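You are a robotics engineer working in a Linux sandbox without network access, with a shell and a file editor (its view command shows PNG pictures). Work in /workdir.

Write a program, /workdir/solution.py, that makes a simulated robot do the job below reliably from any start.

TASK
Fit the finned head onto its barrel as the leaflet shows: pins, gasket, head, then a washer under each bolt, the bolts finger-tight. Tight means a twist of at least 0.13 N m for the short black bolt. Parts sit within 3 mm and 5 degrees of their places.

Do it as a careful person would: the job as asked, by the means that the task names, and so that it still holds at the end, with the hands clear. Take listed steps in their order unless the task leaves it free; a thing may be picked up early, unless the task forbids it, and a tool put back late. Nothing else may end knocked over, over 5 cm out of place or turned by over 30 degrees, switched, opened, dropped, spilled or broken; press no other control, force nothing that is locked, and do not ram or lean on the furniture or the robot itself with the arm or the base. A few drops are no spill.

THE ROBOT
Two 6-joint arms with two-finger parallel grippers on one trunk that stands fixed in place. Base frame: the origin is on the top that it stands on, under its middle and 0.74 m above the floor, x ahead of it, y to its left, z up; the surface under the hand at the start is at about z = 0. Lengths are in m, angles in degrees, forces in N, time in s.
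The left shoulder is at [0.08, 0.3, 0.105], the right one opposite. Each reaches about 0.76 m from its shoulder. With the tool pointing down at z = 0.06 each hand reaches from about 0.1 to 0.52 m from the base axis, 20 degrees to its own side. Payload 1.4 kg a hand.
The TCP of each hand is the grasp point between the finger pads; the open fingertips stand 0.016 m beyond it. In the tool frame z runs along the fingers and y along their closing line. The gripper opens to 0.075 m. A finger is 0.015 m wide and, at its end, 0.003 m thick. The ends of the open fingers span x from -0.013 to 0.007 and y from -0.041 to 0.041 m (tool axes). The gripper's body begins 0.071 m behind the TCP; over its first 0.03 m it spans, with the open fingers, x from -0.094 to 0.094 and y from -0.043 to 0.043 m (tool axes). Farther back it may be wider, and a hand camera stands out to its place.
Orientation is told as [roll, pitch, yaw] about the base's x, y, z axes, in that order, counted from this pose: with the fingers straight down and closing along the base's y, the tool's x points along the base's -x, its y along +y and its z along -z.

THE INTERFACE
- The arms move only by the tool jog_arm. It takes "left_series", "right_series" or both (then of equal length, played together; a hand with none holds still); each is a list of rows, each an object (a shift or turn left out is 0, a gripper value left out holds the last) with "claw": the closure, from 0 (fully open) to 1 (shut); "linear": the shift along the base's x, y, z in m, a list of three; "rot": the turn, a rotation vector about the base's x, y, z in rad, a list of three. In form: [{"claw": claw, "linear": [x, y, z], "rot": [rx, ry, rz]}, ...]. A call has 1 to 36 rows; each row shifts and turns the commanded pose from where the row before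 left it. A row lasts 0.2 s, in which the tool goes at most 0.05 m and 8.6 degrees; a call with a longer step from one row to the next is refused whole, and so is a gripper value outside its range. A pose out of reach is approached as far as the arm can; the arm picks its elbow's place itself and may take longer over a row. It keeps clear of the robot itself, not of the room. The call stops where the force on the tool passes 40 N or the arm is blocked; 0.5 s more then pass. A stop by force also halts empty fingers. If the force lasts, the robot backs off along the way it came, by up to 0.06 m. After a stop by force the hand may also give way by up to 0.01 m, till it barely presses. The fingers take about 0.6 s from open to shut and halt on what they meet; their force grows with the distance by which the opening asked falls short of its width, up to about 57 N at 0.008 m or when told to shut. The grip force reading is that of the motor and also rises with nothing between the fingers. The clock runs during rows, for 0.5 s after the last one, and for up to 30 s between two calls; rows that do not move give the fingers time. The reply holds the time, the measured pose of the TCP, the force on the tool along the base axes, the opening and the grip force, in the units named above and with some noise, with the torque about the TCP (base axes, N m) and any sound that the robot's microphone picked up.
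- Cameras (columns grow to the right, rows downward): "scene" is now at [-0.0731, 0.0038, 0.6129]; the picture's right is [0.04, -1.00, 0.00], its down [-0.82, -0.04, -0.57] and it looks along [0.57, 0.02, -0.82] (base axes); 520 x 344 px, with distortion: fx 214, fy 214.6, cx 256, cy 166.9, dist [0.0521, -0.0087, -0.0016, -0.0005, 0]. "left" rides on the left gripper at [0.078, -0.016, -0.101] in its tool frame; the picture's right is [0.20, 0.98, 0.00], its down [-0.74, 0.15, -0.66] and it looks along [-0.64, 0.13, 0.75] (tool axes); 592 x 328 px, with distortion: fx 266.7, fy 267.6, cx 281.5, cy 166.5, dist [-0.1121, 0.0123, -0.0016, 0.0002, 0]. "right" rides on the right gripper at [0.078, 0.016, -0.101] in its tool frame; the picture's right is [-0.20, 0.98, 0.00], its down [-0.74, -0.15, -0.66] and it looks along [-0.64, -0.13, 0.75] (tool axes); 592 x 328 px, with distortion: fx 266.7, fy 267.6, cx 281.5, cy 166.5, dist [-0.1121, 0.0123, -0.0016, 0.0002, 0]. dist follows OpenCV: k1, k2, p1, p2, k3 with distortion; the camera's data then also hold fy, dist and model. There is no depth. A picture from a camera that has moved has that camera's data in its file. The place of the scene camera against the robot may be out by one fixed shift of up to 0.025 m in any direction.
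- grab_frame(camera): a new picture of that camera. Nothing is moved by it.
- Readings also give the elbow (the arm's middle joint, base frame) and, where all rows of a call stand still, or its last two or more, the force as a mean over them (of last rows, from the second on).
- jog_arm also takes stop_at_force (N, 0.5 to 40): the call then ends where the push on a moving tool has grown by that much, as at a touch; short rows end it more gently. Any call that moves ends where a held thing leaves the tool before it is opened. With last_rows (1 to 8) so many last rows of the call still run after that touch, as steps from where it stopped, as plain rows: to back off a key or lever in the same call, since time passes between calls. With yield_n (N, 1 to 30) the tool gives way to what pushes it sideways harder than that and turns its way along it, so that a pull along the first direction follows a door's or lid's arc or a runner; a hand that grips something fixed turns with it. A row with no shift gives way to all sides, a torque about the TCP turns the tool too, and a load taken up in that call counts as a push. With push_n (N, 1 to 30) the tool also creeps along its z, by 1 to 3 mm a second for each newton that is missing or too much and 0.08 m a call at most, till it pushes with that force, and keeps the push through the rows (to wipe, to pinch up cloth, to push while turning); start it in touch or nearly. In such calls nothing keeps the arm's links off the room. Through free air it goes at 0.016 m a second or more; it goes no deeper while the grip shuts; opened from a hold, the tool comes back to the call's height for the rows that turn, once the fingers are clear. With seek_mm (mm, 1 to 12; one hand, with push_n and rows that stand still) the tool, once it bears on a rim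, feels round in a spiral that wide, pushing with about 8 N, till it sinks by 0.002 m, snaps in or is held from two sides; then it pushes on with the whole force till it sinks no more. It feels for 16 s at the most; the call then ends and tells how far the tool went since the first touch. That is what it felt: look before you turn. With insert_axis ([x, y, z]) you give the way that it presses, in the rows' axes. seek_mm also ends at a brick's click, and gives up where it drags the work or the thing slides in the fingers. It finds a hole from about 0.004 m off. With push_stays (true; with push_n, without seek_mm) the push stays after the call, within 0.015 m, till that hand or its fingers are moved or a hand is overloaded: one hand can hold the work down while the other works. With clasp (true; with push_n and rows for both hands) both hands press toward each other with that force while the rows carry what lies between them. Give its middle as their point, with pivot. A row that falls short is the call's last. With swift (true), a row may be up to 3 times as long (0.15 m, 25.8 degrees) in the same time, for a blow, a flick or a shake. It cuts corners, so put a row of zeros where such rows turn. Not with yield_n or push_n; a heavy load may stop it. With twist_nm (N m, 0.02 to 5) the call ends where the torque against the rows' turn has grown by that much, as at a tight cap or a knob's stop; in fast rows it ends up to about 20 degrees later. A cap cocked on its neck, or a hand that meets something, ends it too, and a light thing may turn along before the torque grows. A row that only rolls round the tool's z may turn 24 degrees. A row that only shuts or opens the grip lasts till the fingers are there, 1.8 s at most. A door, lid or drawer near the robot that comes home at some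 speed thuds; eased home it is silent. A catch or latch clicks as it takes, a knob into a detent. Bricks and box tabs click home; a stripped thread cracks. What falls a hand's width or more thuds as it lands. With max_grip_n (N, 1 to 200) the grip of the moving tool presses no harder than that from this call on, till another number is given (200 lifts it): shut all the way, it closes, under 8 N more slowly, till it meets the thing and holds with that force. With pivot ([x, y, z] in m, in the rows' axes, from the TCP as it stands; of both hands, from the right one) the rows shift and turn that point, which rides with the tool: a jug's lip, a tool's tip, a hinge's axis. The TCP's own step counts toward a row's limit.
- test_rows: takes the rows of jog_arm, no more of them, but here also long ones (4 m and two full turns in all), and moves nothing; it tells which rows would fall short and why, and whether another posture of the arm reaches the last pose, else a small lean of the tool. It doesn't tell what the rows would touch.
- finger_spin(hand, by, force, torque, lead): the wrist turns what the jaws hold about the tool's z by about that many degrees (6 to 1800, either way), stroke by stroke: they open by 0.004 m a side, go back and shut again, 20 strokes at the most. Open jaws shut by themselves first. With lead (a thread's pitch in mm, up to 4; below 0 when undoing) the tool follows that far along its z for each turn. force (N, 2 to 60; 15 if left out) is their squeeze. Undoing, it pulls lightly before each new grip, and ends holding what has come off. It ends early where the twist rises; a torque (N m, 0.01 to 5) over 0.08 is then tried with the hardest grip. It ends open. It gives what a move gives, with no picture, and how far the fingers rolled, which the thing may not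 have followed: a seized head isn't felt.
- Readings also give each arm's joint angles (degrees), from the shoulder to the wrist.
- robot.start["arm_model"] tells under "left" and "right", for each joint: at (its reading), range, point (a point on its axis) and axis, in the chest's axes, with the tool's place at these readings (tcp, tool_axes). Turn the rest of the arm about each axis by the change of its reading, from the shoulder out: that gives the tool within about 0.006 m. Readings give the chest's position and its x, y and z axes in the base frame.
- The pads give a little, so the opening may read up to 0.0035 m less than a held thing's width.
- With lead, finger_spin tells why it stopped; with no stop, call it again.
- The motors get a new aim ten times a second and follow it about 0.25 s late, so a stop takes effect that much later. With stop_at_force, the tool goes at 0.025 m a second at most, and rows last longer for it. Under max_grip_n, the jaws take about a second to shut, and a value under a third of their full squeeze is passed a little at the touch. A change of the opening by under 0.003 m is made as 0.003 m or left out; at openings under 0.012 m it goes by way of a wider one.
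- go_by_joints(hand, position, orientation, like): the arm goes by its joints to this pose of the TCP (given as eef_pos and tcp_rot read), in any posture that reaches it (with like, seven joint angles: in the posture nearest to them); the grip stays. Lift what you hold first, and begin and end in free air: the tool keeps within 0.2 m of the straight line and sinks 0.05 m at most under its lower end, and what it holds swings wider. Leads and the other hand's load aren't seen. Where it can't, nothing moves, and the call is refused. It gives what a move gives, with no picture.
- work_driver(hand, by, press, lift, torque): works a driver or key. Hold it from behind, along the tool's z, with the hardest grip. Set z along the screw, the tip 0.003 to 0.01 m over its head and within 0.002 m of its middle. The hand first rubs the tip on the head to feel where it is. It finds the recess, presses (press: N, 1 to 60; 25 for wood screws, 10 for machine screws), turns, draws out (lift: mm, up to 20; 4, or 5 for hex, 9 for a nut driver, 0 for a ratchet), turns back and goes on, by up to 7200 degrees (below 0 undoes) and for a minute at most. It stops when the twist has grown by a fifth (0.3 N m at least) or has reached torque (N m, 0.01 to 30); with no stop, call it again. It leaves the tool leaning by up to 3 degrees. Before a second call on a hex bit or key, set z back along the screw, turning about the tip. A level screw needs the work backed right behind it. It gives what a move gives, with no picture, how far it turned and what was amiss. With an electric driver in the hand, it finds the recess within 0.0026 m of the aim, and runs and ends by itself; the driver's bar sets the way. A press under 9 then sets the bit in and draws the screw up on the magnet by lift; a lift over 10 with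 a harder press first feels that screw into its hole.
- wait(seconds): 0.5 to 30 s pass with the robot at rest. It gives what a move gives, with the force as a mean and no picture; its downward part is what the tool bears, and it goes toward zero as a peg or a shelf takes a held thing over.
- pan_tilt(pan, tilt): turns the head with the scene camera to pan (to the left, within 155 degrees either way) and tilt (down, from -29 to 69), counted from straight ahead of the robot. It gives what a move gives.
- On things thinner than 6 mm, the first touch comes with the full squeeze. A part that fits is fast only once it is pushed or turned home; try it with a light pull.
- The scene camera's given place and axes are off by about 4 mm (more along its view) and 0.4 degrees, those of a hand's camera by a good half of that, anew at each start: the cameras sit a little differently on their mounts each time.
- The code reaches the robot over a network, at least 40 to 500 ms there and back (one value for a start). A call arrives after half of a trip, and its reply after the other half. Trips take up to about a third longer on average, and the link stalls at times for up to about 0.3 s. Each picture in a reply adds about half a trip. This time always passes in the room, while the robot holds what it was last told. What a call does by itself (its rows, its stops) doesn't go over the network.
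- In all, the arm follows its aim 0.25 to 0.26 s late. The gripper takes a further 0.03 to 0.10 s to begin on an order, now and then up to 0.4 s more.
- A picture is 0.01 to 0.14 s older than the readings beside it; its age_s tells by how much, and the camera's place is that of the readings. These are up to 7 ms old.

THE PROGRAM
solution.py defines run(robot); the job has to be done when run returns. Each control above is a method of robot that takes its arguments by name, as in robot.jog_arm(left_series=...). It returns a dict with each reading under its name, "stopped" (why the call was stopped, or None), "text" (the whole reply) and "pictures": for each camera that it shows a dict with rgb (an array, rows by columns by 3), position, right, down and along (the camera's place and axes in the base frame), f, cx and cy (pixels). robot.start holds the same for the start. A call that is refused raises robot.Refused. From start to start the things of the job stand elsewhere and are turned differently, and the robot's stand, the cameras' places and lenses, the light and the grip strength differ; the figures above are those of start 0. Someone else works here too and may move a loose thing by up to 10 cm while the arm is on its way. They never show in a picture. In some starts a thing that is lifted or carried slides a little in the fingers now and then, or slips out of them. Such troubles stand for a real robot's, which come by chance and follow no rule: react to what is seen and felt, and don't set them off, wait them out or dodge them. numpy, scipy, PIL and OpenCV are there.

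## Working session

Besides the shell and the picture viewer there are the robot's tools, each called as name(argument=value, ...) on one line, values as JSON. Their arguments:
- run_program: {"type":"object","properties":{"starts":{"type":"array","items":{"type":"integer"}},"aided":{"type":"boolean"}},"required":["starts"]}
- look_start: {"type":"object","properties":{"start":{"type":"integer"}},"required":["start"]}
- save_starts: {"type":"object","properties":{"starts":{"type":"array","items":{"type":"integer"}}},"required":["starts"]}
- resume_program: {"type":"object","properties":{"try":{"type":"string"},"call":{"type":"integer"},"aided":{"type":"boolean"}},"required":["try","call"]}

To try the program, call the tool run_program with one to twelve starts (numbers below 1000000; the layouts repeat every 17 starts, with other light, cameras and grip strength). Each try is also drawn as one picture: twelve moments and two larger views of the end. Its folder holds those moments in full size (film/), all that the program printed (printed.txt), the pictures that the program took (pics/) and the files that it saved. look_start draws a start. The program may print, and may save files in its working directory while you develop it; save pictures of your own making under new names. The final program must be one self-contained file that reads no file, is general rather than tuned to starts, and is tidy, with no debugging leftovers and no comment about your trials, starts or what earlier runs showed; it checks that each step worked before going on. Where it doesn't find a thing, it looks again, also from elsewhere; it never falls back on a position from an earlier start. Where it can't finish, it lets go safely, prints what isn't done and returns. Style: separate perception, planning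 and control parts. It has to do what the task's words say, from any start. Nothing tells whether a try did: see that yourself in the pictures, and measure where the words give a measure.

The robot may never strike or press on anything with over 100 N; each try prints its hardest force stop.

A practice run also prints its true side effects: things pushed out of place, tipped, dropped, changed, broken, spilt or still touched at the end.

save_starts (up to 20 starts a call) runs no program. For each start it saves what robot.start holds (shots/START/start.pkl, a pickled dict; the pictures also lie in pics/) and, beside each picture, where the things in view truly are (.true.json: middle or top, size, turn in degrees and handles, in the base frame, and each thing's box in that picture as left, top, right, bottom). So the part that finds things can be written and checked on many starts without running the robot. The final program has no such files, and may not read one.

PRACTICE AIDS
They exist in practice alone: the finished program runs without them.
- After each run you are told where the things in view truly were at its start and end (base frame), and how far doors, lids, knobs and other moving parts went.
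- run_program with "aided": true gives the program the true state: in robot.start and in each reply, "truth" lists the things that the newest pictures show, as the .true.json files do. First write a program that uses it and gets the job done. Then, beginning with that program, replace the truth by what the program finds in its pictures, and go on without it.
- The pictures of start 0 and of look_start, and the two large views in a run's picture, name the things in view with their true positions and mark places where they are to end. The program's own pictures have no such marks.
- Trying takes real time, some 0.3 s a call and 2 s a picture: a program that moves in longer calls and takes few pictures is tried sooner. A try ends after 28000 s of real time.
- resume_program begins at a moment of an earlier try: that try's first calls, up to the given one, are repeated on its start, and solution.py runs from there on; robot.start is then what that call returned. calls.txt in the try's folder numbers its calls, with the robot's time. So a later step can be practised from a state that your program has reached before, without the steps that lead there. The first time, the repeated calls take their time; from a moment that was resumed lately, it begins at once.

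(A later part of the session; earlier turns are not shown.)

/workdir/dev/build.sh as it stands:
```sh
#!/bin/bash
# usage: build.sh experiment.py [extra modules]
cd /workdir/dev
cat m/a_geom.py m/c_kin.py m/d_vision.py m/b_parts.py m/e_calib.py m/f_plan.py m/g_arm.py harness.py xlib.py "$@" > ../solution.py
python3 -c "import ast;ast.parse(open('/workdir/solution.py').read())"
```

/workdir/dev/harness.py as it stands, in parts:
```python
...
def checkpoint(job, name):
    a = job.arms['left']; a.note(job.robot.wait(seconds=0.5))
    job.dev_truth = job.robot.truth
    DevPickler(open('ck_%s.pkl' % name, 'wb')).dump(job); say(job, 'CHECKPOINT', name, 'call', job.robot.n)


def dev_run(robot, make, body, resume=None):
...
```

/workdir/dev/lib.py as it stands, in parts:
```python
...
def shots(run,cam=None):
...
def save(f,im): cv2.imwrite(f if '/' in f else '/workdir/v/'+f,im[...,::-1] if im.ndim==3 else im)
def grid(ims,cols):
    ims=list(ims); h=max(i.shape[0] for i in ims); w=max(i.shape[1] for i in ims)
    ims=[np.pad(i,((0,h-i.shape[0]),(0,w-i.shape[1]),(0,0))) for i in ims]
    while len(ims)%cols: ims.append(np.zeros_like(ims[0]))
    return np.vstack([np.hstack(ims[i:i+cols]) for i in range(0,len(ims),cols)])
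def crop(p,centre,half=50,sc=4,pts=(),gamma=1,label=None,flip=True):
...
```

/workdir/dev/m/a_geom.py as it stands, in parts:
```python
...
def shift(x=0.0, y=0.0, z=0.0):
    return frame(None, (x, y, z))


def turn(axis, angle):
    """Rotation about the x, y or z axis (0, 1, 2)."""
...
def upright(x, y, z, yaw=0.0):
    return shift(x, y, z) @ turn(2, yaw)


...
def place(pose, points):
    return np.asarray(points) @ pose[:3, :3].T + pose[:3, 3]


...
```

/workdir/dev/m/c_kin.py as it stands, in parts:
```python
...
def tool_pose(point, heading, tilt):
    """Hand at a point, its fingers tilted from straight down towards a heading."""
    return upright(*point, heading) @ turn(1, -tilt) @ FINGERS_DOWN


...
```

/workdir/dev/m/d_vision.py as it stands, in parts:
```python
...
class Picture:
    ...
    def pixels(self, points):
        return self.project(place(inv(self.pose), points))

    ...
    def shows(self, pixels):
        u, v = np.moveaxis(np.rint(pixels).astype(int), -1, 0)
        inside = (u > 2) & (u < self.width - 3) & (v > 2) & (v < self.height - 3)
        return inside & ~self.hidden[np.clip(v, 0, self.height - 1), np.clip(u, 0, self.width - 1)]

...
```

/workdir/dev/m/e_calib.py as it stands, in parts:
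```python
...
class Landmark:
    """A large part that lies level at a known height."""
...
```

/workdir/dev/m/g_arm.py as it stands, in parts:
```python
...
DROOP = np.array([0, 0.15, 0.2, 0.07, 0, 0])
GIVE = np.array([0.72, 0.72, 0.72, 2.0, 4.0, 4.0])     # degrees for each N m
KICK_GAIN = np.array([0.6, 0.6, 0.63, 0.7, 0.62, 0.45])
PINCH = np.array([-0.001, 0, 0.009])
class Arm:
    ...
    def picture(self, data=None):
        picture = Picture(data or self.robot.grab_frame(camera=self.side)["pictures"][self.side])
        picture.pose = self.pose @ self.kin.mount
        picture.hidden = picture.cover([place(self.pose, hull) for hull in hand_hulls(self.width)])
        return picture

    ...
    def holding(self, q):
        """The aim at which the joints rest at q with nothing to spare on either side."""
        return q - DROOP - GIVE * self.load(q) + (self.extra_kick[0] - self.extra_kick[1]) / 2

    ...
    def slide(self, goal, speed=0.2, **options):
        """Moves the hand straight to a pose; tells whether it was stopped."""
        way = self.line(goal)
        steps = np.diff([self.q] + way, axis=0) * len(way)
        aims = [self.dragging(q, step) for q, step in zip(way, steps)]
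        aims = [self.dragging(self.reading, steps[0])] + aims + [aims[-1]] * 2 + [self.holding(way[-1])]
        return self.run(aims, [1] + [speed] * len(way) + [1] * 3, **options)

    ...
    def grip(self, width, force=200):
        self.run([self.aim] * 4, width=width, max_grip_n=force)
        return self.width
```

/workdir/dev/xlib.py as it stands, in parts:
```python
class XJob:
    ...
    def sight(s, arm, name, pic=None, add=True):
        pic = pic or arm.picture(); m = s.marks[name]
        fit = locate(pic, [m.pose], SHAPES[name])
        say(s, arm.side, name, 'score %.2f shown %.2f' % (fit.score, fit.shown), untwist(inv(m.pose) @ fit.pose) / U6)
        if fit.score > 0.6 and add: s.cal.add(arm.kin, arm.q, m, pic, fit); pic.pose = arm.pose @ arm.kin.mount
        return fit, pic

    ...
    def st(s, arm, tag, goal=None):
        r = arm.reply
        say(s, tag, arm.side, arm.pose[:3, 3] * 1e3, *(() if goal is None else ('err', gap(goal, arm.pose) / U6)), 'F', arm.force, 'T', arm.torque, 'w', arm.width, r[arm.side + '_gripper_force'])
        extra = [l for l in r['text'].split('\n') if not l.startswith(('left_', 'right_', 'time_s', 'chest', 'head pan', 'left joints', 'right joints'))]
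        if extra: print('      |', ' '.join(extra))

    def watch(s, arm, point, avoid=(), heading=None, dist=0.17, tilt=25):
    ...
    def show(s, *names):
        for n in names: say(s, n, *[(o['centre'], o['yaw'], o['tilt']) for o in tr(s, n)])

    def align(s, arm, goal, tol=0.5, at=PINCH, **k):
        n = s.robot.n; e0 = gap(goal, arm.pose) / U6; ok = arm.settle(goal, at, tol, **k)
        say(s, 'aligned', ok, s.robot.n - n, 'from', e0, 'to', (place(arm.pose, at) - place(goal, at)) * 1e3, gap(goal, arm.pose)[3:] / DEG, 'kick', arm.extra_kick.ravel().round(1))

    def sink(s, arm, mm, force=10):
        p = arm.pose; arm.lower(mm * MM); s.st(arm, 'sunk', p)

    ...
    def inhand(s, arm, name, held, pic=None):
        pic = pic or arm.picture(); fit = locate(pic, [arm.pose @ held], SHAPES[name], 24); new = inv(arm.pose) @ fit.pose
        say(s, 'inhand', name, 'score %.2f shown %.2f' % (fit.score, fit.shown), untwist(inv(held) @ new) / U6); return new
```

```bash
cd /workdir/dev; cat harness.py xlib.py x3.py lib.py v1.py
```

```text
# ================================================================ dev harness
import sys, pickle, time, traceback
np.set_printoptions(precision=2, suppress=True, linewidth=220)
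U6 = spread(1, 1)


class Logged:
    def __init__(s, robot, n0=0):
        s.__dict__.update(robot=robot, start=robot.start, Refused=robot.Refused, n=n0, log=[('start', {}, robot.start, {})], truth=robot.start.get('truth'), t=0, job=None)

    def __getattr__(s, name):
        if name.startswith('__'): raise AttributeError(name)
        def call(**k):
            s.n += 1
            extra = {'n': s.n}
            if s.job is not None:
                for a in s.job.arms.values(): extra[a.side] = (a.q.copy(), a.kin.flaws.copy(), a.width, a.aim.copy())
            r = getattr(s.robot, name)(**k)
            s.log.append((name, k, r, extra))
            if r.get('truth'): s.truth = r['truth']
            s.t = r.get('time_s', s.t)
            if r.get('stopped'): print('   [stop]', s.n, name, r['stopped'])
            return r
        return call

    def __reduce__(s): return (int, (s.n,))


def tr(job, name): return [o for o in job.robot.truth if name in o['name'] and 'yaw' in o]
def say(job, *a): print('[%d %.0fs]' % (job.robot.n, job.robot.t), *a, flush=True)


class DevPickler(pickle.Pickler):
    def persistent_id(s, o):
        if isinstance(o, type) and globals().get(o.__name__) is o: return o.__name__


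class DevUnpickler(pickle.Unpickler):
    def persistent_load(s, name): return globals()[name]


def checkpoint(job, name):
    a = job.arms['left']; a.note(job.robot.wait(seconds=0.5))
    job.dev_truth = job.robot.truth
    DevPickler(open('ck_%s.pkl' % name, 'wb')).dump(job); say(job, 'CHECKPOINT', name, 'call', job.robot.n)


def dev_run(robot, make, body, resume=None):
    sys.stdout = open('out.txt', 'w'); t0 = time.time()
    if resume:
        job = DevUnpickler(open(resume, 'rb')).load(); lr = Logged(robot, job.robot); job.robot = lr
        lr.truth = lr.truth or job.dev_truth
        for a in job.arms.values(): a.robot = lr
    else:
        lr = Logged(robot); job = make(lr)
    lr.job = job
    try: body(job)
    except Exception: traceback.print_exc(file=sys.stdout)
    say(job, 'end; real %.0f s' % (time.time() - t0))
    pickle.dump(lr.log, open('log.pkl', 'wb'))


class XJob:
    def __init__(s, robot):
        s.robot = robot; s.arms = {k: Arm(robot, k) for k in ('left', 'right')}
        s.cal = Calibration([a.kin for a in s.arms.values()]); s.marks = {}
        b, g, h = tr(s, 'barrel')[0], tr(s, 'head gasket')[0], tr(s, 'cylinder head')[0]
        for n, p in (('barrel', upright(*b['centre'][:2], DECK_Z, b['yaw'])), ('gasket', upright(*g['centre'][:2], GASKET_Z, g['yaw']) @ shift(0, 0.011, 0)),
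                     ('head', upright(*h['centre'][:2], BOARD_Z, h['yaw']))):
            s.marks[n] = Landmark(n, p); s.marks[n].leeway = np.array([.0005, .0005, .0003, .008])
        s.things = {}
        s.remember()

    def remember(s):
        for n in set(o['name'] for o in s.robot.truth):
            L = [o for o in s.robot.truth if o['name'] == n and 'yaw' in o]
            if len(L) >= len(s.things.get(n, [])): s.things[n] = L

    def blocks(s, arm, skip=()):
        other = [a for a in s.arms.values() if a is not arm][0]
        B = [TABLE, MAST] + arm_blocks(other.kin, other.q)
        b = s.marks['barrel'].pose
        B += [Block.on(b, 0, 0, -0.09, 0, 0.06, 0.056), Block.on(b, 0, 0, -0.09, -0.075, 0.085, 0.072)]
        if 'gasket' not in skip: B.append(Block.on(s.marks['gasket'].pose, 0, -0.011, -0.016, 0, 0.056, 0.063))
        if 'head' not in skip: B += [Block.on(s.marks['head'].pose, 0, 0, 0, 0.045, 0.056, 0.052), Block.on(s.marks['head'].pose, 0, 0, 0, 0.055, 0.013, 0.013)]
        for n, L in s.things.items():
            for o in L:
                if any(o is k for k in skip) or n in skip: continue
                P = upright(*o['centre'][:2], 0, o['yaw'])
                if n == 'leaflet': B.append(Block(P @ shift(0, 0, 0.133) @ turn(0, -25), (0.21, 0.05, 0.14)))
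                elif 'board' in n:
                    B.append(Block.on(P, 0, 0, 0, 0.008, o['size'][0] / 2, o['size'][1] / 2))
                    if 'bolt' in n: B.append(Block.on(P, 0, 0.075, 0, 0.038, 0.095, 0.016))
                elif n in ('locating pin', 'short black bolt', 'thick washer'):
                    r = 0.03 if o['tilt'] > 30 else o['size'][0] / 2
                    B.append(Block.on(P, 0, 0, 0, o['centre'][2] + (0.012 if o['tilt'] > 30 else o['size'][2] / 2), r, r))
        return B

    def room(s, arm, skip=(), width=None, load=None):
        return Room(arm.kin, s.blocks(arm, skip), arm.width if width is None else width, load)

    def go(s, arm, q, skip=(), load=None, **k):
        arm.travel(s.room(arm, skip, load=load).route(arm.reading, q), **k)

    def sight(s, arm, name, pic=None, add=True):
        pic = pic or arm.picture(); m = s.marks[name]
        fit = locate(pic, [m.pose], SHAPES[name])
        say(s, arm.side, name, 'score %.2f shown %.2f' % (fit.score, fit.shown), untwist(inv(m.pose) @ fit.pose) / U6)
        if fit.score > 0.6 and add: s.cal.add(arm.kin, arm.q, m, pic, fit); pic.pose = arm.pose @ arm.kin.mount
        return fit, pic

    def calibrate(s, arm, name, count, room_needed):
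        m = s.marks[name]; rng = np.random.default_rng(1); kin = arm.kin
        point = place(m.pose, (0, 0, 0.03 if name == 'head' else 0)); az = np.arctan2(*(point - kin.base)[1::-1]) / DEG
        for k in range(count):
            room = s.room(arm); C = []
            for _ in range(250):
                P = looking_at(kin, point, az + rng.uniform(-80, 80), rng.uniform(-10, 35), rng.uniform(-25, 25), rng.uniform(0.16, 0.25), rng.uniform(-15, 0))
                q = kin.solve(P, 4)
                if q is None or (P @ kin.mount)[2, 2] > -0.5: continue
                C.append((s.cal.gain(kin, q, m) - 0.004 * np.abs(q - arm.q).max() - (0.03 * norm(q[4:] - (90, 0)) if k == 0 else 0), q))
            q = next(q for g, q in sorted(C, key=lambda c: -c[0]) if room.round_all(q) > room_needed - 1e-6)
            s.go(arm, q); s.sight(arm, name)

    def park(s, arm):
        s.go(arm, np.array([-25, -5, 75, 80, 90, 0.]))

    def best(s, arm, point, tilts, skip=(), width=0.03, at=(0, 0, 0.010), headings=None, up=(0.03,), load=None):
        kin = arm.kin; room = s.room(arm, skip, width, load); az = np.arctan2(*(np.array(point) - kin.base)[1::-1]) / DEG; C = []
        for t in tilts:
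            for h in (az + np.arange(-110, 111, 10) if headings is None else headings):
                P = tool_pose(point, h, t) @ shift(*-np.array(at)); q = kin.solve(P, 4)
                if q is None or any(kin.solve(shift(0, 0, u) @ P, 3) is None for u in up): continue
                f, b = room.round_hand(P); c = min(f + 0.004, b - 0.004, room.round_arm(q), 0.012)
                C.append((c - 2e-5 * abs(wrap(h - az)) - 1e-4 * abs(t - tilts[0]), h, t, P, f, b))
        c = max(C, key=lambda c: c[0]); say(s, 'best', arm.side, 'head %.0f az %.0f tilt %.0f room %.1f %.1f' % (c[1], az, c[2], c[4] * 1e3, c[5] * 1e3), kin.solve(c[3]))
        return c[3]

    def st(s, arm, tag, goal=None):
        r = arm.reply
        say(s, tag, arm.side, arm.pose[:3, 3] * 1e3, *(() if goal is None else ('err', gap(goal, arm.pose) / U6)), 'F', arm.force, 'T', arm.torque, 'w', arm.width, r[arm.side + '_gripper_force'])
        extra = [l for l in r['text'].split('\n') if not l.startswith(('left_', 'right_', 'time_s', 'chest', 'head pan', 'left joints', 'right joints'))]
        if extra: print('      |', ' '.join(extra))

    def watch(s, arm, point, avoid=(), heading=None, dist=0.17, tilt=25):
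        kin = arm.kin; room = s.room(arm); room.blocks += list(avoid); az = np.arctan2(*(np.array(point) - kin.base)[1::-1]) / DEG; C = []
        for d in (dist, dist + 0.03, dist + 0.06, dist + 0.1):
            for h in np.arange(-60, 61, 15):
                for t in (tilt, tilt - 15, tilt + 10):
                    q = kin.solve(looking_at(kin, point, az + h, t, 0, d, -10), 4)
                    if q is not None and room.round_all(q) > 0.035: C.append((d + 3e-4 * abs(wrap(az + h - (az if heading is None else heading))) + 3e-4 * abs(t - tilt), q))
        s.go(arm, min(C, key=lambda c: c[0])[1])

    def show(s, *names):
        for n in names: say(s, n, *[(o['centre'], o['yaw'], o['tilt']) for o in tr(s, n)])

    def align(s, arm, goal, tol=0.5, at=PINCH, **k):
        n = s.robot.n; e0 = gap(goal, arm.pose) / U6; ok = arm.settle(goal, at, tol, **k)
        say(s, 'aligned', ok, s.robot.n - n, 'from', e0, 'to', (place(arm.pose, at) - place(goal, at)) * 1e3, gap(goal, arm.pose)[3:] / DEG, 'kick', arm.extra_kick.ravel().round(1))

    def sink(s, arm, mm, force=10):
        p = arm.pose; arm.lower(mm * MM); s.st(arm, 'sunk', p)

    def pick(s, arm, P, width, skip=(), up=0.03, force=200):
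        s.go(arm, arm.kin.solve(shift(0, 0, up) @ P), width=width); arm.picture()
        arm.slide(P); s.align(arm, P, 1.0, height_slack=1.0); arm.picture(); arm.grip(0, force); s.st(arm, 'grip', P); arm.picture()

    def inhand(s, arm, name, held, pic=None):
        pic = pic or arm.picture(); fit = locate(pic, [arm.pose @ held], SHAPES[name], 24); new = inv(arm.pose) @ fit.pose
        say(s, 'inhand', name, 'score %.2f shown %.2f' % (fit.score, fit.shown), untwist(inv(held) @ new) / U6); return new


def pins(j):
    L, R = j.arms['left'], j.arms['right']; B = j.marks['barrel']
    for k in range(2):
        pin = j.things['locating pin'][0]
        P = j.best(L, np.array(pin['centre']) + (0, 0, 0.007), [20], [pin], 0.026, at=PINCH)
        j.pick(L, P, 0.026); held = inv(L.pose) @ shift(*(np.array(pin['centre']) - (0, 0, 0.012))); held[1, 3] = 0
        L.slide(shift(0, 0, 0.03) @ P); L.picture(); del j.things['locating pin'][0]
        hole = place(B.pose, (*PIN_HOLES[k], 0))
        G = j.best(L, hole, [20], [pin], 0.01, at=held[:3, 3])
        j.go(L, L.kin.solve(shift(0, 0, 0.03) @ G), skip=[pin], load=place(held, [(0, 0, 0)]))
        H = shift(0, 0, 0.004) @ G; L.slide(H); j.align(L, H, at=held[:3, 3]); j.sight(L, 'barrel'); j.show('pin')
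        j.sink(L, 17); L.grip(0.025); L.slide(shift(0, 0, 0.03) @ L.pose); L.picture(); j.show('pin')
    checkpoint(j, 'pins')


def gasket(j):
    L, R = j.arms['left'], j.arms['right']; B = j.marks['barrel']
    Gk = j.marks['gasket']; C = []
    for (x, y, hd) in ((0.0414, -0.003, 90), (-0.0414, -0.003, 90), (0, 0.0394, 0), (0, 0.0394, 180)):
        for t in (15, 20, 10):
            rel = tool_pose((x, y, -0.001), hd, t) @ shift(0.002, 0, -0.0095)
            qs = [L.kin.solve(shift(0, 0, u) @ M @ rel, 4) for M, u in ((Gk.pose, 0), (Gk.pose, 0.03), (B.pose, 0.002), (B.pose, 0.035))]
            if all(q is not None for q in qs): C.append((max(abs(q[5]) for q in qs) + abs(t - 15) + 0.1 * y, rel))
    rel = min(C, key=lambda c: c[0])[1]; P = Gk.pose @ rel
    j.pick(L, P, 0.045, force=30); held = inv(L.pose) @ Gk.pose; held = j.inhand(L, 'gasket', held); j.show('head gasket')
    L.slide(shift(0, 0, 0.03) @ P); held = j.inhand(L, 'gasket', held); j.show('head gasket')
    goal = lambda z: shift(0, 0, z) @ B.pose @ inv(held)
    load = place(held, box_corners((-0.056, 0, 0.056), (-0.07, 0, 0.052), (-0.002,)))
    j.go(L, L.kin.solve(goal(0.035)), skip=['gasket'], load=load, speed=0.5); held = j.inhand(L, 'gasket', held)
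    L.slide(goal(0.018)); j.align(L, goal(0.018), 0.4, held[:3, 3], twist_slack=0.4); j.inhand(L, 'gasket', held); j.show('head gasket')
    j.sink(L, 14); j.inhand(L, 'gasket', held); j.show('head gasket', 'pin')
    L.grip(0.042); L.picture(); j.show('head gasket', 'pin')
    L.slide(shift(0, 0, 0.03) @ L.pose); L.grip(0.075); L.picture(); j.show('head gasket', 'pin', 'barrel')
    j.park(L); Gk.pose = shift(0, 0, 0.002) @ B.pose; j.cal.sightings = [s for s in j.cal.sightings if s[2] is not Gk] + [(*s[:2], j.oldG, *s[3:]) for s in j.cal.sightings if s[2] is Gk]
    checkpoint(j, 'gasket')


def head(j):
    L, R = j.arms['left'], j.arms['right']; B = j.marks['barrel']; Hd = j.marks['head']; C = []
    j.watch(R, B.pose[:3, 3], dist=0.15); j.sight(R, 'barrel', add=False)
    S = shift(0, 0, 0.002) @ B.pose; room = j.room(R, ['head'], 0.045)
    for hd in range(0, 360, 10):
        for t in range(10, 41, 5):
            rel = tool_pose((0, 0, 0.046), hd, t) @ shift(*-PINCH)
            Ps = [shift(0, 0, u) @ M @ rel for M, u in ((Hd.pose, 0), (Hd.pose, 0.03), (S, 0), (S, 0.035))]; qs = [R.kin.solve(P, 4) for P in Ps]
            if all(q is not None for q in qs) and min(room.round_all(q) for q in qs) > 0.01: C.append((max(abs(q[5]) for q in qs) + 2 * t, rel, hd, t, qs))
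    c = min(C, key=lambda c: c[0]); print(c[2:]); rel = c[1]; P = Hd.pose @ rel
    j.pick(R, P, 0.045); held = inv(R.pose) @ Hd.pose; held = j.inhand(R, 'head', held); j.show('cylinder head')
    R.slide(shift(0, 0, 0.03) @ P); j.st(R, 'lift', shift(0, 0, 0.03) @ P); print(R.aim - R.reading); held = j.inhand(R, 'head', held); j.show('cylinder head')
    R.note(j.robot.wait(seconds=2)); j.st(R, 'weigh')
    goal = lambda z: shift(0, 0, z) @ S @ inv(held)
    load = place(held, box_corners((-0.056, 0, 0.056), (-0.052, 0, 0.052), (0,)))
    j.go(R, R.kin.solve(goal(0.035)), skip=['head'], load=load, speed=0.4); print(R.aim - R.reading); held = j.inhand(R, 'head', held)
    for d in (1, -1, 1, -1):
        q = R.reading + d * np.array([1, -2, -2, -2, 2, 2]); R.run([R.aim + d * np.array([2, -3, -3, -3, 3, 3])] * 4, 0.1); R.weight = 1; R.weight_at = place(held, (0, 0, 0.018)); print('lag', R.aim - R.reading, R.load(R.reading)); R.weight = 0
    checkpoint(j, 'head_hover')


def body(j):
    for a in j.arms.values(): a.aim_known = False; a.extra_kick = np.zeros((2, 6)); a.weight, a.weight_at = 0.0, PINCH
    j.oldG = Landmark('gasket', j.marks['gasket'].pose); j.oldG.leeway = j.marks['gasket'].leeway
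    pins(j); gasket(j); head(j)


def run(robot): dev_run(robot, XJob, body, '/workdir/runs/009_start6/ck_cal.pkl')
import pickle,time,sys,glob,json
for f in 'a_geom c_kin d_vision b_parts e_calib f_plan g_arm'.split(): exec(compile(open(f'/workdir/dev/m/{f}.py').read(),f,'exec'))
np.set_printoptions(precision=2,suppress=True,linewidth=220); U6=spread(1,1)
def rundir(run): return glob.glob(f'/workdir/runs/{run}*')[0]
def log(run): return pickle.load(open(rundir(run)+'/log.pkl','rb'))
def shots(run,cam=None):
    out=[]
    for name,k,r,x in log(run):
        if name=='grab_frame' and (cam is None or k['camera']==cam):
            c=k['camera']; p=Picture(r['pictures'][c]); p.n=x['n']; p.cam=c; p.truth=r.get('truth'); p.x=x
            if c in x:
                p.kin=Kinematics(c); p.kin.set_flaws(x[c][1]); p.q=x[c][0]; p.w=x[c][2]; p.tool=p.kin.true(p.q); p.pose=p.tool@p.kin.mount
                p.hidden=p.cover([place(p.tool,h) for h in hand_hulls(p.w)])
            out.append(p)
    return out
def save(f,im): cv2.imwrite(f if '/' in f else '/workdir/v/'+f,im[...,::-1] if im.ndim==3 else im)
def grid(ims,cols):
    ims=list(ims); h=max(i.shape[0] for i in ims); w=max(i.shape[1] for i in ims)
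    ims=[np.pad(i,((0,h-i.shape[0]),(0,w-i.shape[1]),(0,0))) for i in ims]
    while len(ims)%cols: ims.append(np.zeros_like(ims[0]))
    return np.vstack([np.hstack(ims[i:i+cols]) for i in range(0,len(ims),cols)])
def crop(p,centre,half=50,sc=4,pts=(),gamma=1,label=None,flip=True):
    c=np.rint(p.pixels(np.array(centre)) if len(centre)==3 else centre).astype(int); hx,hy=np.broadcast_to(half,2)
    im=cv2.warpAffine(p.rgb,np.array([[sc,0,(hx-c[0]+.5)*sc-.5],[0,sc,(hy-c[1]+.5)*sc-.5]],float),(int(2*hx*sc),int(2*hy*sc)),flags=cv2.INTER_CUBIC)
    if gamma!=1: im=(255*(im/255.)**gamma).astype(np.uint8)
    for P,col in zip(pts,[(0,255,0),(255,0,255),(0,255,255),(255,255,0)]*3):
        if len(P)==0: continue
        uv=p.pixels(np.array(P)[:,:3]) if np.shape(P)[1]>2 else np.array(P)
        for u,v in (uv-c+[hx+.5,hy+.5])*sc-.5:
            if abs(u)<1e4 and abs(v)<1e4: cv2.circle(im,(int(round(u)),int(round(v))),1 if sc>=4 else 0,col,-1)
    if flip and getattr(p,'cam','')!='scene': im=im[::-1,::-1].copy()
    cv2.putText(im,str(label if label is not None else getattr(p,'n','')),(3,14),0,0.5,(255,0,0),1)
    return im
def outl(p,pose,shape): return carried(pose,shape(place(inv(pose),p.pose[:3,3])))
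def motion(run,n0=0,n1=10**9,side=None):
    for name,k,r,x in log(run)[1:]:
        if n0<=x['n']<=n1 and 'time_s' in r and name!='grab_frame':
            for s in ([side] if side else [a for a in ('left','right') if a+'_series' in k or k.get('hand')==a]):
                print(x['n'],name,r['time_s'],s,np.array(r[s+'_eef_pos'])*1000,r[s+'_tcp_rot'],'F',r[s+'_wrist_force'],'w',r[s+'_gripper_width'],r[s+'_gripper_force'],r['stopped'] or '')
exec(open('lib.py').read())
S=shots(sys.argv[1]); a=sys.argv[2:]
ims=[]
L=log(sys.argv[1])
for p in S:
    side=a[0] if a else 'left'
    k=Kinematics(side); k.set_flaws(p.x[side][1]); c=place(k.true(p.x[side][0]),(0,0,0.015))
    if len(a)>2 and not int(a[2])<=p.n<=int(a[3]): continue
    h=int(a[1]) if len(a)>1 else 50
    ims.append(crop(p,c,h,200/h,label=f'{p.n} {p.cam}',gamma=0.8))
save('a.png',grid(ims,4))
```

```bash
cd /workdir; cat dev/x4.py; ls runs; cat runs/013_start6/out.txt | tail -30; ls shots/6 shots/6/pics
```

```text
def body(j):
    A = list(j.arms.values()); rng = np.random.default_rng(int(1e4 * abs(j.robot.start['left_eef_pos'][2]))); D = []
    for a in A: j.park(a)
    def play(seqs):
        k = {}
        for a, s in zip(A, seqs):
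            P = [a.kin.nominal(q) for q in [a.aim] + s]; a.aim = s[-1]
            k[a.side + '_series'] = [{'linear': list(g[:3]), 'rot': list(g[3:])} for g in map(gap, P, P[1:])]
        r = j.robot.jog_arm(**k)
        for a in A: a.note(r)
        if 'short' in r['text']: print('SHORT')
    for i in range(12):
        for a in A:
            while True:
                r = rng.uniform(0.2, 0.5); az = rng.uniform(20, 35) * a.kin.sign
                q = a.kin.solve(tool_pose(a.kin.base + r * np.array([np.cos(az * DEG), np.sin(az * DEG), 0]) + Z * rng.uniform(0.09, 0.19), az + rng.uniform(-70, 70), rng.uniform(0, 40)), 6)
                if q is not None and q[1] > -28 and j.room(a).round_all(q) > 0.035: break
            P = a.kin.nominal(q)
            a.note(j.robot.go_by_joints(hand=a.side, position=list(P[:3, 3]), orientation=list(Rotation.from_matrix((P @ FINGERS_DOWN)[:3, :3]).as_euler('xyz', degrees=True)), like=list(np.insert(q, 2, 0)))); a.aim = q
        for n in (2, 8):
            sg = [rng.choice([-1, 1], 6) for a in A]
            for d in (1, -1):
                q0 = [a.reading for a in A]
                play([list(np.linspace(a.aim, a.reading + 3 * d * s, n + 1)[1:]) + [a.reading + 3 * d * s] * 3 for a, s in zip(A, sg)])
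                for a, q, s in zip(A, q0, sg): D.append(('ramp', a.side, n, q, a.aim - q, a.reading - q, a.force, a.torque))
        for k in range(12):
            q0 = [a.reading for a in A]; hold = 1 + (k % 3 == 2)
            kick = [STICTION * rng.uniform(0.9, 2.6 if hold == 1 else 2.0, 6) * rng.choice([-1, 1], 6) * (rng.random(6) < 0.7) for a in A]
            play([[q] * 2 + [q + kk] * hold + [q] * 2 for q, kk in zip(q0, kick)])
            for a, q, kk in zip(A, q0, kick): D.append(('pulse', a.side, hold, q, kk, a.reading - q, a.force, a.torque))
    pickle.dump(D, open('fr.pkl', 'wb'))


def run(robot): dev_run(robot, XJob, body)
002_start1
003_start0
004_start0
005_start0
005_start11
005_start7
006_start7
007_start10
008_start10
009_start2
009_start6
010_start6
011_start6
012_start12
012_start6
013_start6
[116 219s] head gasket ([0.347, 0.018, 0.106], -90.0, 0)
[117 222s] sunk left [352.57  59.28 105.48] err [ 0.14 -0.01 -9.77  0.91  1.13  0.02] F [-1.6  1.   1.3] T [0.1  0.02 0.01] w 0.029 27.6
[118 222s] inhand gasket score 0.88 shown 0.86 [0.02 0.04 0.04 0.08 0.04 0.11]
[118 222s] head gasket ([0.347, 0.018, 0.097], -90.0, 1)
[118 222s] pin ([0.35, -0.024, 0.09], 98.0, 2) ([0.35, 0.062, 0.09], 47.0, 1)
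[120 224s] head gasket ([0.347, 0.019, 0.091], -90.0, 0)
[120 224s] pin ([0.35, -0.024, 0.09], 98.0, 1) ([0.35, 0.062, 0.09], 47.0, 0)
[123 229s] head gasket ([0.347, 0.019, 0.091], -90.0, 0)
[123 229s] pin ([0.35, -0.024, 0.09], 98.0, 1) ([0.35, 0.062, 0.09], 47.0, 0)
[123 229s] barrel ([0.358, 0.019, 0.045], -90.0, 0)
[125 235s] CHECKPOINT gasket call 125
[128 241s] right barrel score 0.78 shown 0.94 [ 0.25 -0.89  1.96  0.24 -0.15  0.15]
(190, 25, [array([ 39.07,  -5.81, 122.71,  59.14, 114.91,  82.6 ]), array([ 38.94,  -7.01, 116.83,  66.16, 114.91,  82.45]), array([ 43.83,  29.02,  62.2 ,  71.66,  69.27, -55.92]), array([ 43.73,  32.31,  48.78,  81.83,  69.25, -56.02])])
[133 253s] aligned True 2 from [-0.04  1.25  0.73  0.31 -0.03 -0.05] to [ 0.32  0.5  -0.  ] [-0.26  0.11  0.53] kick [ 0.  -0.3  0.   0.   0.1  0.   0.   0.   0.   0.   0.  -0. ]
[135 256s] grip right [ 274.01 -173.88   61.89] err [ 0.25  0.55  0.07 -0.27  0.09  0.56] F [ 0.5 -0.1 -0.4] T [ 0.11 -0.12 -0.01] w 0.0274 58.8
[137 256s] inhand head score 0.60 shown 0.77 [-0.11 -0.49  1.17 -0.06 -0.07 -0.08]
[137 256s] cylinder head ([0.277, -0.178, 0.036], 123.0, 0)
[138 259s] lift right [ 268.69 -175.6    83.04] err [-5.08 -1.17 -8.79 -0.8   1.8   0.42] F [ 1.2  0.2 -5.7] T [0.01 0.01 0.  ] w 0.0274 59.0
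[-0.09 -1.24 -1.33  0.11  0.61  0.2 ]
[139 259s] inhand head score 0.61 shown 0.77 [-0.06  0.01  0.01  0.    0.04 -0.  ]
[139 259s] cylinder head ([0.271, -0.18, 0.056], 123.0, 2)
[140 262s] weigh right [ 268.65 -175.65   83.11] F [-0.5 -0.2 -5.4] T [ 0.01 -0.02 -0.02] w 0.0274 59.5
[ 0.13 -1.55 -1.62 -0.68 -0.93  0.03]
[143 276s] inhand head score 0.54 shown 0.77 [ 0.03 -0.01  0.01  0.03  0.01 -0.05]
lag [ 0.26 -3.24 -2.36 -1.95 -0.17  0.46] [0.   0.43 0.29 0.06 0.02 0.01]
lag [-0.43 -0.31 -0.94 -0.13 -1.53 -0.73] [0.   0.42 0.28 0.05 0.02 0.  ]
lag [ 0.47 -3.21 -1.64 -2.25 -0.06  0.75] [0.   0.43 0.29 0.06 0.02 0.01]
lag [-0.53 -0.27 -0.78 -0.25 -1.59 -0.74] [0.   0.42 0.28 0.05 0.02 0.  ]
[148 292s] CHECKPOINT head_hover call 148
[148 292s] end; real 195 s
shots/6:
pics
start.pkl

shots/6/pics:
000_left.json
000_left.png
000_left.true.json
000_right.json
000_right.png
000_right.true.json
000_scene.json
000_scene.png
000_scene.true.json
```

View /workdir/start0/pics/000_scene.png

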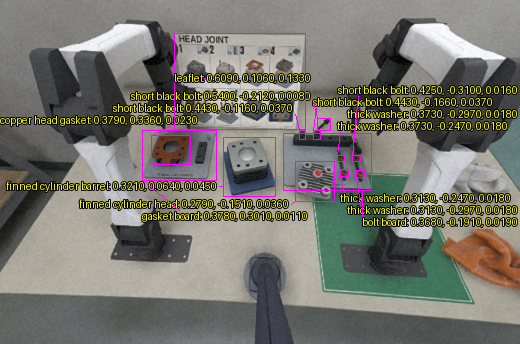

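```bash
cd /workdir/dev; sed -i 's/GIVE = np.array(\[0.72, 0.72, 0.72, 2.0, 4.0, 4.0\])/GIVE = np.array([0.72, 0.7, 0.76, 3.5, 6.0, 4.0])/' m/g_arm.py; cat lay.py; python3 lay.py 6
cat > x5.py <<'EOF'


def seat(j):
    L, R = j.arms['left'], j.arms['right']; B = j.marks['barrel']; Hd = j.marks['head']
    held = inv(tool_pose((0, 0, 0.046), 190, 25) @ shift(*-PINCH))
    R.weight, R.weight_at = 5.5, place(held, (0, 0, 0.018))
    held = j.inhand(R, 'head', held); j.show('cylinder head')
    S = shift(0, 0, 0.002) @ B.pose
    goal = lambda z: shift(0, 0, z) @ S @ inv(held)
    R.slide(goal(0.018)); j.st(R, 'slid', goal(0.018)); j.align(R, goal(0.016), 0.4, held[:3, 3], twist_slack=0.4); j.inhand(R, 'head', held); j.show('cylinder head')
    j.sink(R, 19); j.inhand(R, 'head', held); j.show('cylinder head', 'pin')
    R.weight = 0; R.run([R.holding(R.reading)] * 3); j.st(R, 'rest')
    R.grip(0.042); R.picture(); j.show('cylinder head', 'pin', 'head gasket')
    R.slide(shift(0, 0, 0.03) @ R.pose); R.grip(0.075); R.picture(); j.show('cylinder head', 'pin', 'barrel')
    old = Landmark('head', Hd.pose); old.leeway = Hd.leeway
    j.cal.sightings = [s for s in j.cal.sightings if s[2] is not Hd] + [(*s[:2], old, *s[3:]) for s in j.cal.sightings if s[2] is Hd]
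    Hd.pose = Hd.first_pose = S
    j.watch(R, S[:3, 3] + (0, 0, 0.03), dist=0.15); j.sight(R, 'head', add=False)
    checkpoint(j, 'head')


def body(j):
    seat(j)


def run(robot): dev_run(robot, XJob, body, '/workdir/runs/013_start6/ck_head_hover.pkl')
EOF
./build.sh x5.py
```

```text
import json,glob,numpy as np,sys
def layout(s):
    d=json.load(open(f'/workdir/shots/{s}/pics/000_scene.true.json'))
    return d if isinstance(d,list) else d['things']
if __name__=='__main__':
  for s in map(int,sys.argv[1:]):
    d=layout(s)
    def f(n): return [o for o in d if n in o['name']]
    fm=lambda o:'(%d,%d,%d|%s%s)'%(*(np.array(o['centre'])*1000),o.get('yaw'),'' if o.get('tilt')==0 else ' t%s'%o.get('tilt'))
    print(s,'B',*map(fm,f('barrel')),'H',*map(fm,f('cylinder head')),'G',*map(fm,f('gasket')[:1]),'P',*map(fm,f('pin')),'L',*map(fm,f('leaflet')))
    print('    BB',*map(fm,f('bolt board')),'b',*map(fm,f('black bolt')))
6 B (358,19,45|-90.0) H (277,-178,36|123.0) G (367,279,23|-81.0) P (310,172,20|119.0) (378,196,20|69.0) L (625,-25,133|-91.0)
    BB (368,-241,19|-90.0) b (443,-166,37|-90.0) (443,-216,37|-90.0) (431,-366,16|-52.0 t83) (419,-300,16|3.0 t83)
```

resume_program(try="013_start6", call=148, aided=true)

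```text
start 6: the program ran to its end; ended at 314 s after 15 calls; force stops 0; side effects: none; picture: runs/014_start6/film.png
truly, at the start (base frame, m): finned cylinder barrel middle [0.358, 0.019, 0.045], turned -90.0 degrees; locating pin middle [0.31, 0.172, 0.02], turned 119.0 degrees; locating pin middle [0.378, 0.196, 0.02], turned 69.0 degrees; copper head gasket middle [0.367, 0.279, 0.023], turned -81.0 degrees; finned cylinder head middle [0.277, -0.178, 0.036], turned 123.0 degrees; thick washer middle [0.313, -0.297, 0.018], turned -90.0 degrees; thick washer middle [0.313, -0.347, 0.018], turned -90.0 degrees; thick washer middle [0.373, -0.297, 0.018], turned -90.0 degrees; thick washer middle [0.373, -0.347, 0.018], turned -90.0 degrees; short black bolt middle [0.443, -0.166, 0.037], turned -90.0 degrees; short black bolt middle [0.443, -0.216, 0.037], turned -90.0 degrees; short black bolt middle [0.431, -0.366, 0.016], turned -52.0 degrees; short black bolt middle [0.419, -0.3, 0.016], turned 3.0 degrees; gasket board middle [0.371, 0.244, 0.011], turned -81.0 degrees; bolt board middle [0.368, -0.241, 0.019], turned -90.0 degrees; leaflet middle [0.625, -0.025, 0.133], turned -91.0 degrees
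truly, at the end (base frame, m): finned cylinder barrel middle [0.358, 0.019, 0.045], turned -90.0 degrees; copper head gasket middle [0.347, 0.019, 0.091], turned -90.0 degrees; finned cylinder head middle [0.358, 0.019, 0.12], turned -90.0 degrees; thick washer middle [0.313, -0.297, 0.018], turned -90.0 degrees; thick washer middle [0.313, -0.347, 0.018], turned -90.0 degrees; thick washer middle [0.373, -0.297, 0.018], turned -90.0 degrees; thick washer middle [0.373, -0.347, 0.018], turned -90.0 degrees; short black bolt middle [0.443, -0.166, 0.037], turned -90.0 degrees; short black bolt middle [0.443, -0.216, 0.037], turned -90.0 degrees; short black bolt middle [0.431, -0.366, 0.016], turned -52.0 degrees; short black bolt middle [0.419, -0.3, 0.016], turned 3.0 degrees; bolt board middle [0.368, -0.241, 0.019], turned -90.0 degrees; gasket board middle [0.371, 0.244, 0.011], turned -81.0 degrees; leaflet middle [0.625, -0.025, 0.133], turned -91.0 degrees
```

```bash
cd /workdir/dev; cat ../runs/014*/out.txt; python3 - <<'EOF'
exec(open('lib.py').read())
S=shots('014')
p=S[-1]; save('a.png',np.hstack([cv2.resize(S[-2].rgb[::-1,::-1],None,fx=1,fy=1),crop(p,(0.358,0.019,0.12),(90,82),2)]))
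save('b.png',crop(p,(0.358,0.019,0.12),(130,110),4))
EOF
```

```text
[149 0s] inhand head score 0.57 shown 0.77 [-0.29 -0.11  1.07 -0.29 -0.2  -0.69]
[149 0s] cylinder head ([0.356, 0.015, 0.147], -91.0, 2)
[150 295s] slid right [357.89  14.83 163.29] err [-0.94  1.37  0.8  -0.16 -0.16  0.06] F [ 2.1  1.6 -3.3] T [-0.02 -0.01 -0.03] w 0.0274 58.6
[151 296s] aligned True 1 from [-0.94  1.37  2.8  -0.16 -0.16  0.06] to [-0.17 -0.08  0.61] [-0.6  -0.17 -0.15] kick [ 0.  0.  0.  0.  0. -0.  0.  0.  0.  0.  0. -0.]
[152 296s] inhand head score 0.56 shown 0.77 [ 0.01 -0.03  0.01  0.03 -0.02  0.02]
[152 296s] cylinder head ([0.358, 0.018, 0.132], -90.0, 1)
[153 300s] sunk right [360.07  15.27 149.41] err [  1.57   1.33 -11.74  -1.03   1.11  -0.02] F [-3.4 -3.2 -4.7] T [ 0.12 -0.11  0.  ] w 0.0274 59.6
[154 300s] inhand head score 0.55 shown 0.77 [-0.16 -0.1   0.11 -0.05  0.3   0.08]
[154 300s] cylinder head ([0.359, 0.019, 0.121], -90.0, 2)
[154 300s] pin ([0.35, -0.024, 0.09], 98.0, 1) ([0.35, 0.062, 0.09], 47.0, 2)
[155 302s] rest right [360.04  14.91 149.27] F [1.3 0.8 1.7] T [ 0.2  -0.21 -0.06] w 0.0274 58.8
[157 303s] cylinder head ([0.358, 0.019, 0.12], -90.0, 0)
[157 303s] pin ([0.35, -0.024, 0.09], 98.0, 0) ([0.35, 0.062, 0.09], 47.0, 2)
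[157 303s] head gasket ([0.347, 0.019, 0.091], -90.0, 0)
[160 308s] cylinder head ([0.358, 0.019, 0.12], -90.0, 0)
[160 308s] pin ([0.35, -0.024, 0.09], 98.0, 0) ([0.35, 0.062, 0.09], 47.0, 2)
[160 308s] barrel ([0.358, 0.019, 0.045], -90.0, 0)
[162 312s] right head score 0.66 shown 0.95 [-0.58  0.97  1.66  0.04  0.07 -0.05]
[163 314s] CHECKPOINT head call 163
[163 314s] end; real 22 s
```

View /workdir/v/b.png

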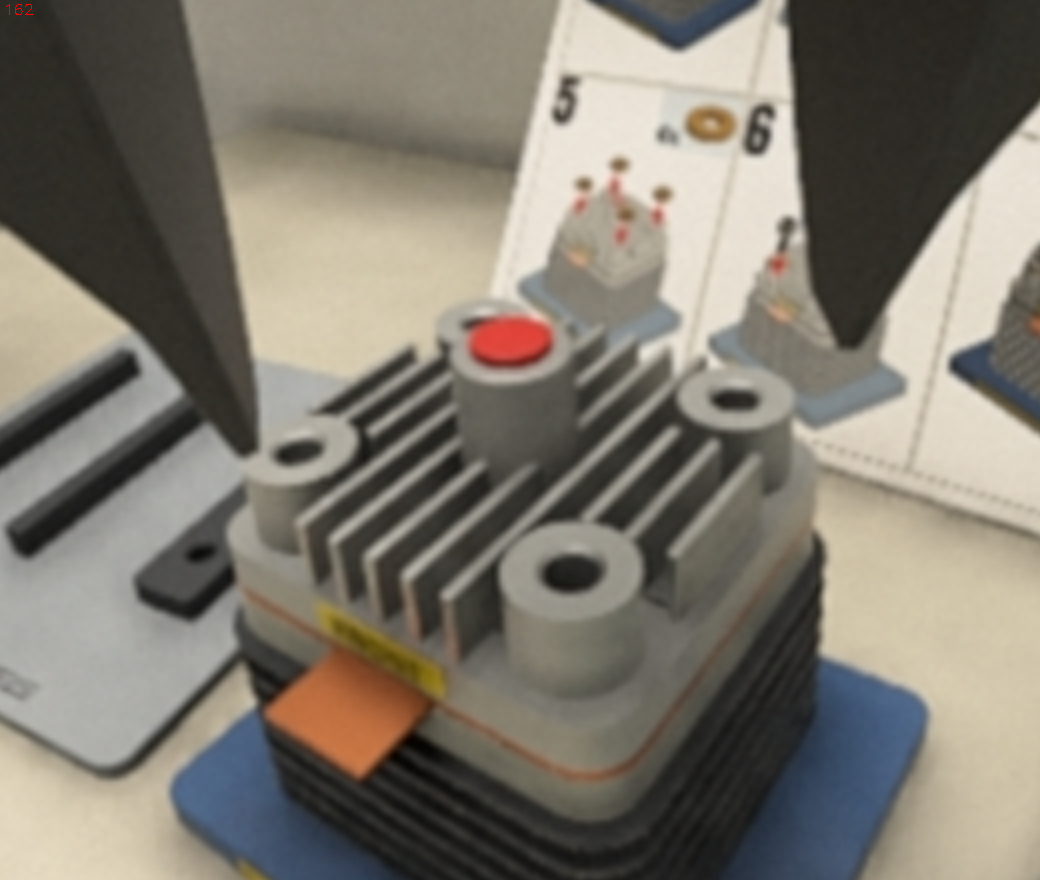

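```bash
cd /workdir/dev; python3 - <<'EOF'
exec(open('lib.py').read())
best=[]
for run in ['009_start6','013','014','005_start7','005_start0','007','008']:
    try: S=shots(run)
    except Exception as e: print(run,e); continue
    for p in S:
        if p.cam=='scene' or not hasattr(p,'kin') or not p.truth: continue
        Lf=[o for o in p.truth if o['name']=='leaflet' and 'yaw' in o]
        if not Lf: continue
        P=upright(*Lf[0]['centre'],Lf[0]['yaw'])@turn(0,-25)
        g=np.array([(x,0,z) for x in np.linspace(-.2,.2,9) for z in np.linspace(-.13,.13,7)])
        sh=p.shows(p.pixels(place(P,g))).mean()
        best.append((sh,run,p.n,p,P))
best.sort(key=lambda b:-b[0]); print([(b[0],b[1],b[2]) for b in best[:6]])
ims=[]
for sh,run,n,p,P in best[:2]:
    xs,zs=np.meshgrid(np.linspace(-.24,.24,800),np.linspace(.16,-.16,530))
    uv=p.pixels(place(P,np.stack([xs,0*xs,zs],-1))).astype(np.float32)
    ims.append(cv2.remap(p.rgb,uv[...,0],uv[...,1],cv2.INTER_CUBIC))
save('a.png',np.vstack(ims))
EOF
```

```text
005_start7 not enough values to unpack (expected 4, got 2)
005_start0 not enough values to unpack (expected 4, got 2)
007 [Errno 2] No such file or directory: '/workdir/runs/007_start10/log.pkl'
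008 not enough values to unpack (expected 4, got 2)
[(np.float64(0.6031746031746031), '014', 162), (np.float64(0.5079365079365079), '009_start6', 30), (np.float64(0.5079365079365079), '009_start6', 38), (np.float64(0.5079365079365079), '009_start6', 47), (np.float64(0.4444444444444444), '013', 128), (np.float64(0.4126984126984127), '013', 79)]
```

View /workdir/v/a.png

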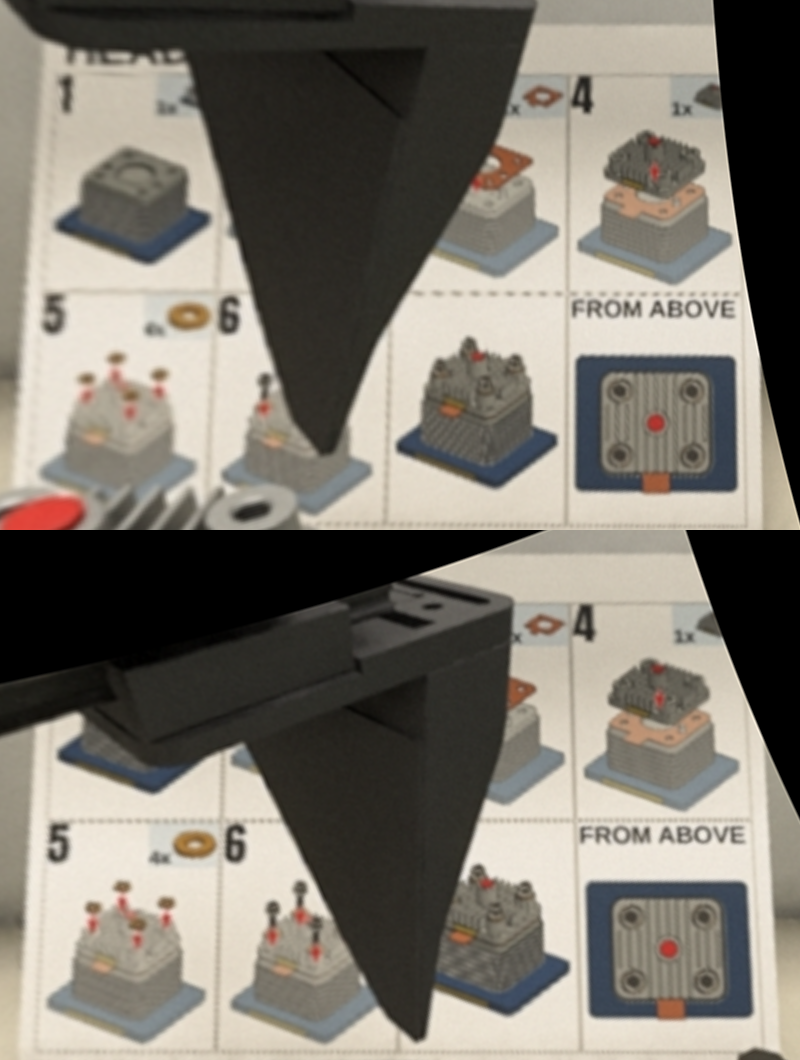

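```bash
cd /workdir/dev; cat > x6.py <<'EOF'


def body(j):
    L, R = j.arms['left'], j.arms['right']
    for pt, hs, d in (((0.343, -0.322, 0.018), (-50, 0, 50), 0.15), ((0.43, -0.33, 0.016), (-40, 40), 0.15), ((0.443, -0.19, 0.04), (-20, 50), 0.15)):
        for h in hs:
            j.watch(R, np.array(pt), heading=h, dist=d, tilt=10); R.picture()
    for h in (0, 45, 90):
        j.watch(R, np.array((0.358, 0.019, 0.12)), heading=h, dist=0.14, tilt=10); j.sight(R, 'head', add=False)


def run(robot): dev_run(robot, XJob, body, '/workdir/runs/014_start6/ck_head.pkl')
EOF
./build.sh x6.py
```

```text
(no output)
```

resume_program(try="014_start6", call=163, aided=true)

```text
start 6: the program ran to its end; ended at 361 s after 20 calls; force stops 0; side effects: none; picture: runs/015_start6/film.png
truly, at the start (base frame, m): finned cylinder barrel middle [0.358, 0.019, 0.045], turned -90.0 degrees; locating pin middle [0.31, 0.172, 0.02], turned 119.0 degrees; locating pin middle [0.378, 0.196, 0.02], turned 69.0 degrees; copper head gasket middle [0.367, 0.279, 0.023], turned -81.0 degrees; finned cylinder head middle [0.277, -0.178, 0.036], turned 123.0 degrees; thick washer middle [0.313, -0.297, 0.018], turned -90.0 degrees; thick washer middle [0.313, -0.347, 0.018], turned -90.0 degrees; thick washer middle [0.373, -0.297, 0.018], turned -90.0 degrees; thick washer middle [0.373, -0.347, 0.018], turned -90.0 degrees; short black bolt middle [0.443, -0.166, 0.037], turned -90.0 degrees; short black bolt middle [0.443, -0.216, 0.037], turned -90.0 degrees; short black bolt middle [0.431, -0.366, 0.016], turned -52.0 degrees; short black bolt middle [0.419, -0.3, 0.016], turned 3.0 degrees; gasket board middle [0.371, 0.244, 0.011], turned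 -81.0 degrees; bolt board middle [0.368, -0.241, 0.019], turned -90.0 degrees; leaflet middle [0.625, -0.025, 0.133], turned -91.0 degrees
truly, at the end (base frame, m): finned cylinder barrel middle [0.358, 0.019, 0.045], turned -90.0 degrees; copper head gasket middle [0.347, 0.019, 0.091], turned -90.0 degrees; finned cylinder head middle [0.358, 0.019, 0.12], turned -90.0 degrees; thick washer middle [0.313, -0.297, 0.018], turned -90.0 degrees; thick washer middle [0.313, -0.347, 0.018], turned -90.0 degrees; thick washer middle [0.373, -0.297, 0.018], turned -90.0 degrees; thick washer middle [0.373, -0.347, 0.018], turned -90.0 degrees; short black bolt middle [0.443, -0.166, 0.037], turned -90.0 degrees; short black bolt middle [0.443, -0.216, 0.037], turned -90.0 degrees; short black bolt middle [0.431, -0.366, 0.016], turned -52.0 degrees; short black bolt middle [0.419, -0.3, 0.016], turned 3.0 degrees; bolt board middle [0.368, -0.241, 0.019], turned -90.0 degrees; leaflet middle [0.625, -0.025, 0.133], turned -91.0 degrees; gasket board middle [0.371, 0.244, 0.011], turned -81.0 degrees
```

```bash
cd /workdir/dev; cat ../runs/015*/out.txt; python3 - <<'EOF'
exec(open('lib.py').read())
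S=shots('015')
ims=[crop(p,(0.343,-0.322,0.018),(110,90),2.5) for p in S[:2]]+[crop(p,(0.43,-0.33,0.016),(110,90),2.5) for p in S[3:5]]+[crop(p,(0.443,-0.19,0.04),(110,90),2.5) for p in S[5:7]]
save('a.png',grid(ims,2))
EOF
```

```text
[179 353s] right head score 0.72 shown 1.00 [ 0.41  1.41  2.02 -0.05  0.19 -0.23]
[181 357s] right head score 0.70 shown 0.96 [-0.52  0.67  1.55  0.19  0.09 -0.18]
[183 360s] right head score 0.69 shown 1.00 [-0.52  0.63  1.92  0.07  0.11 -0.31]
[183 360s] end; real 31 s
```

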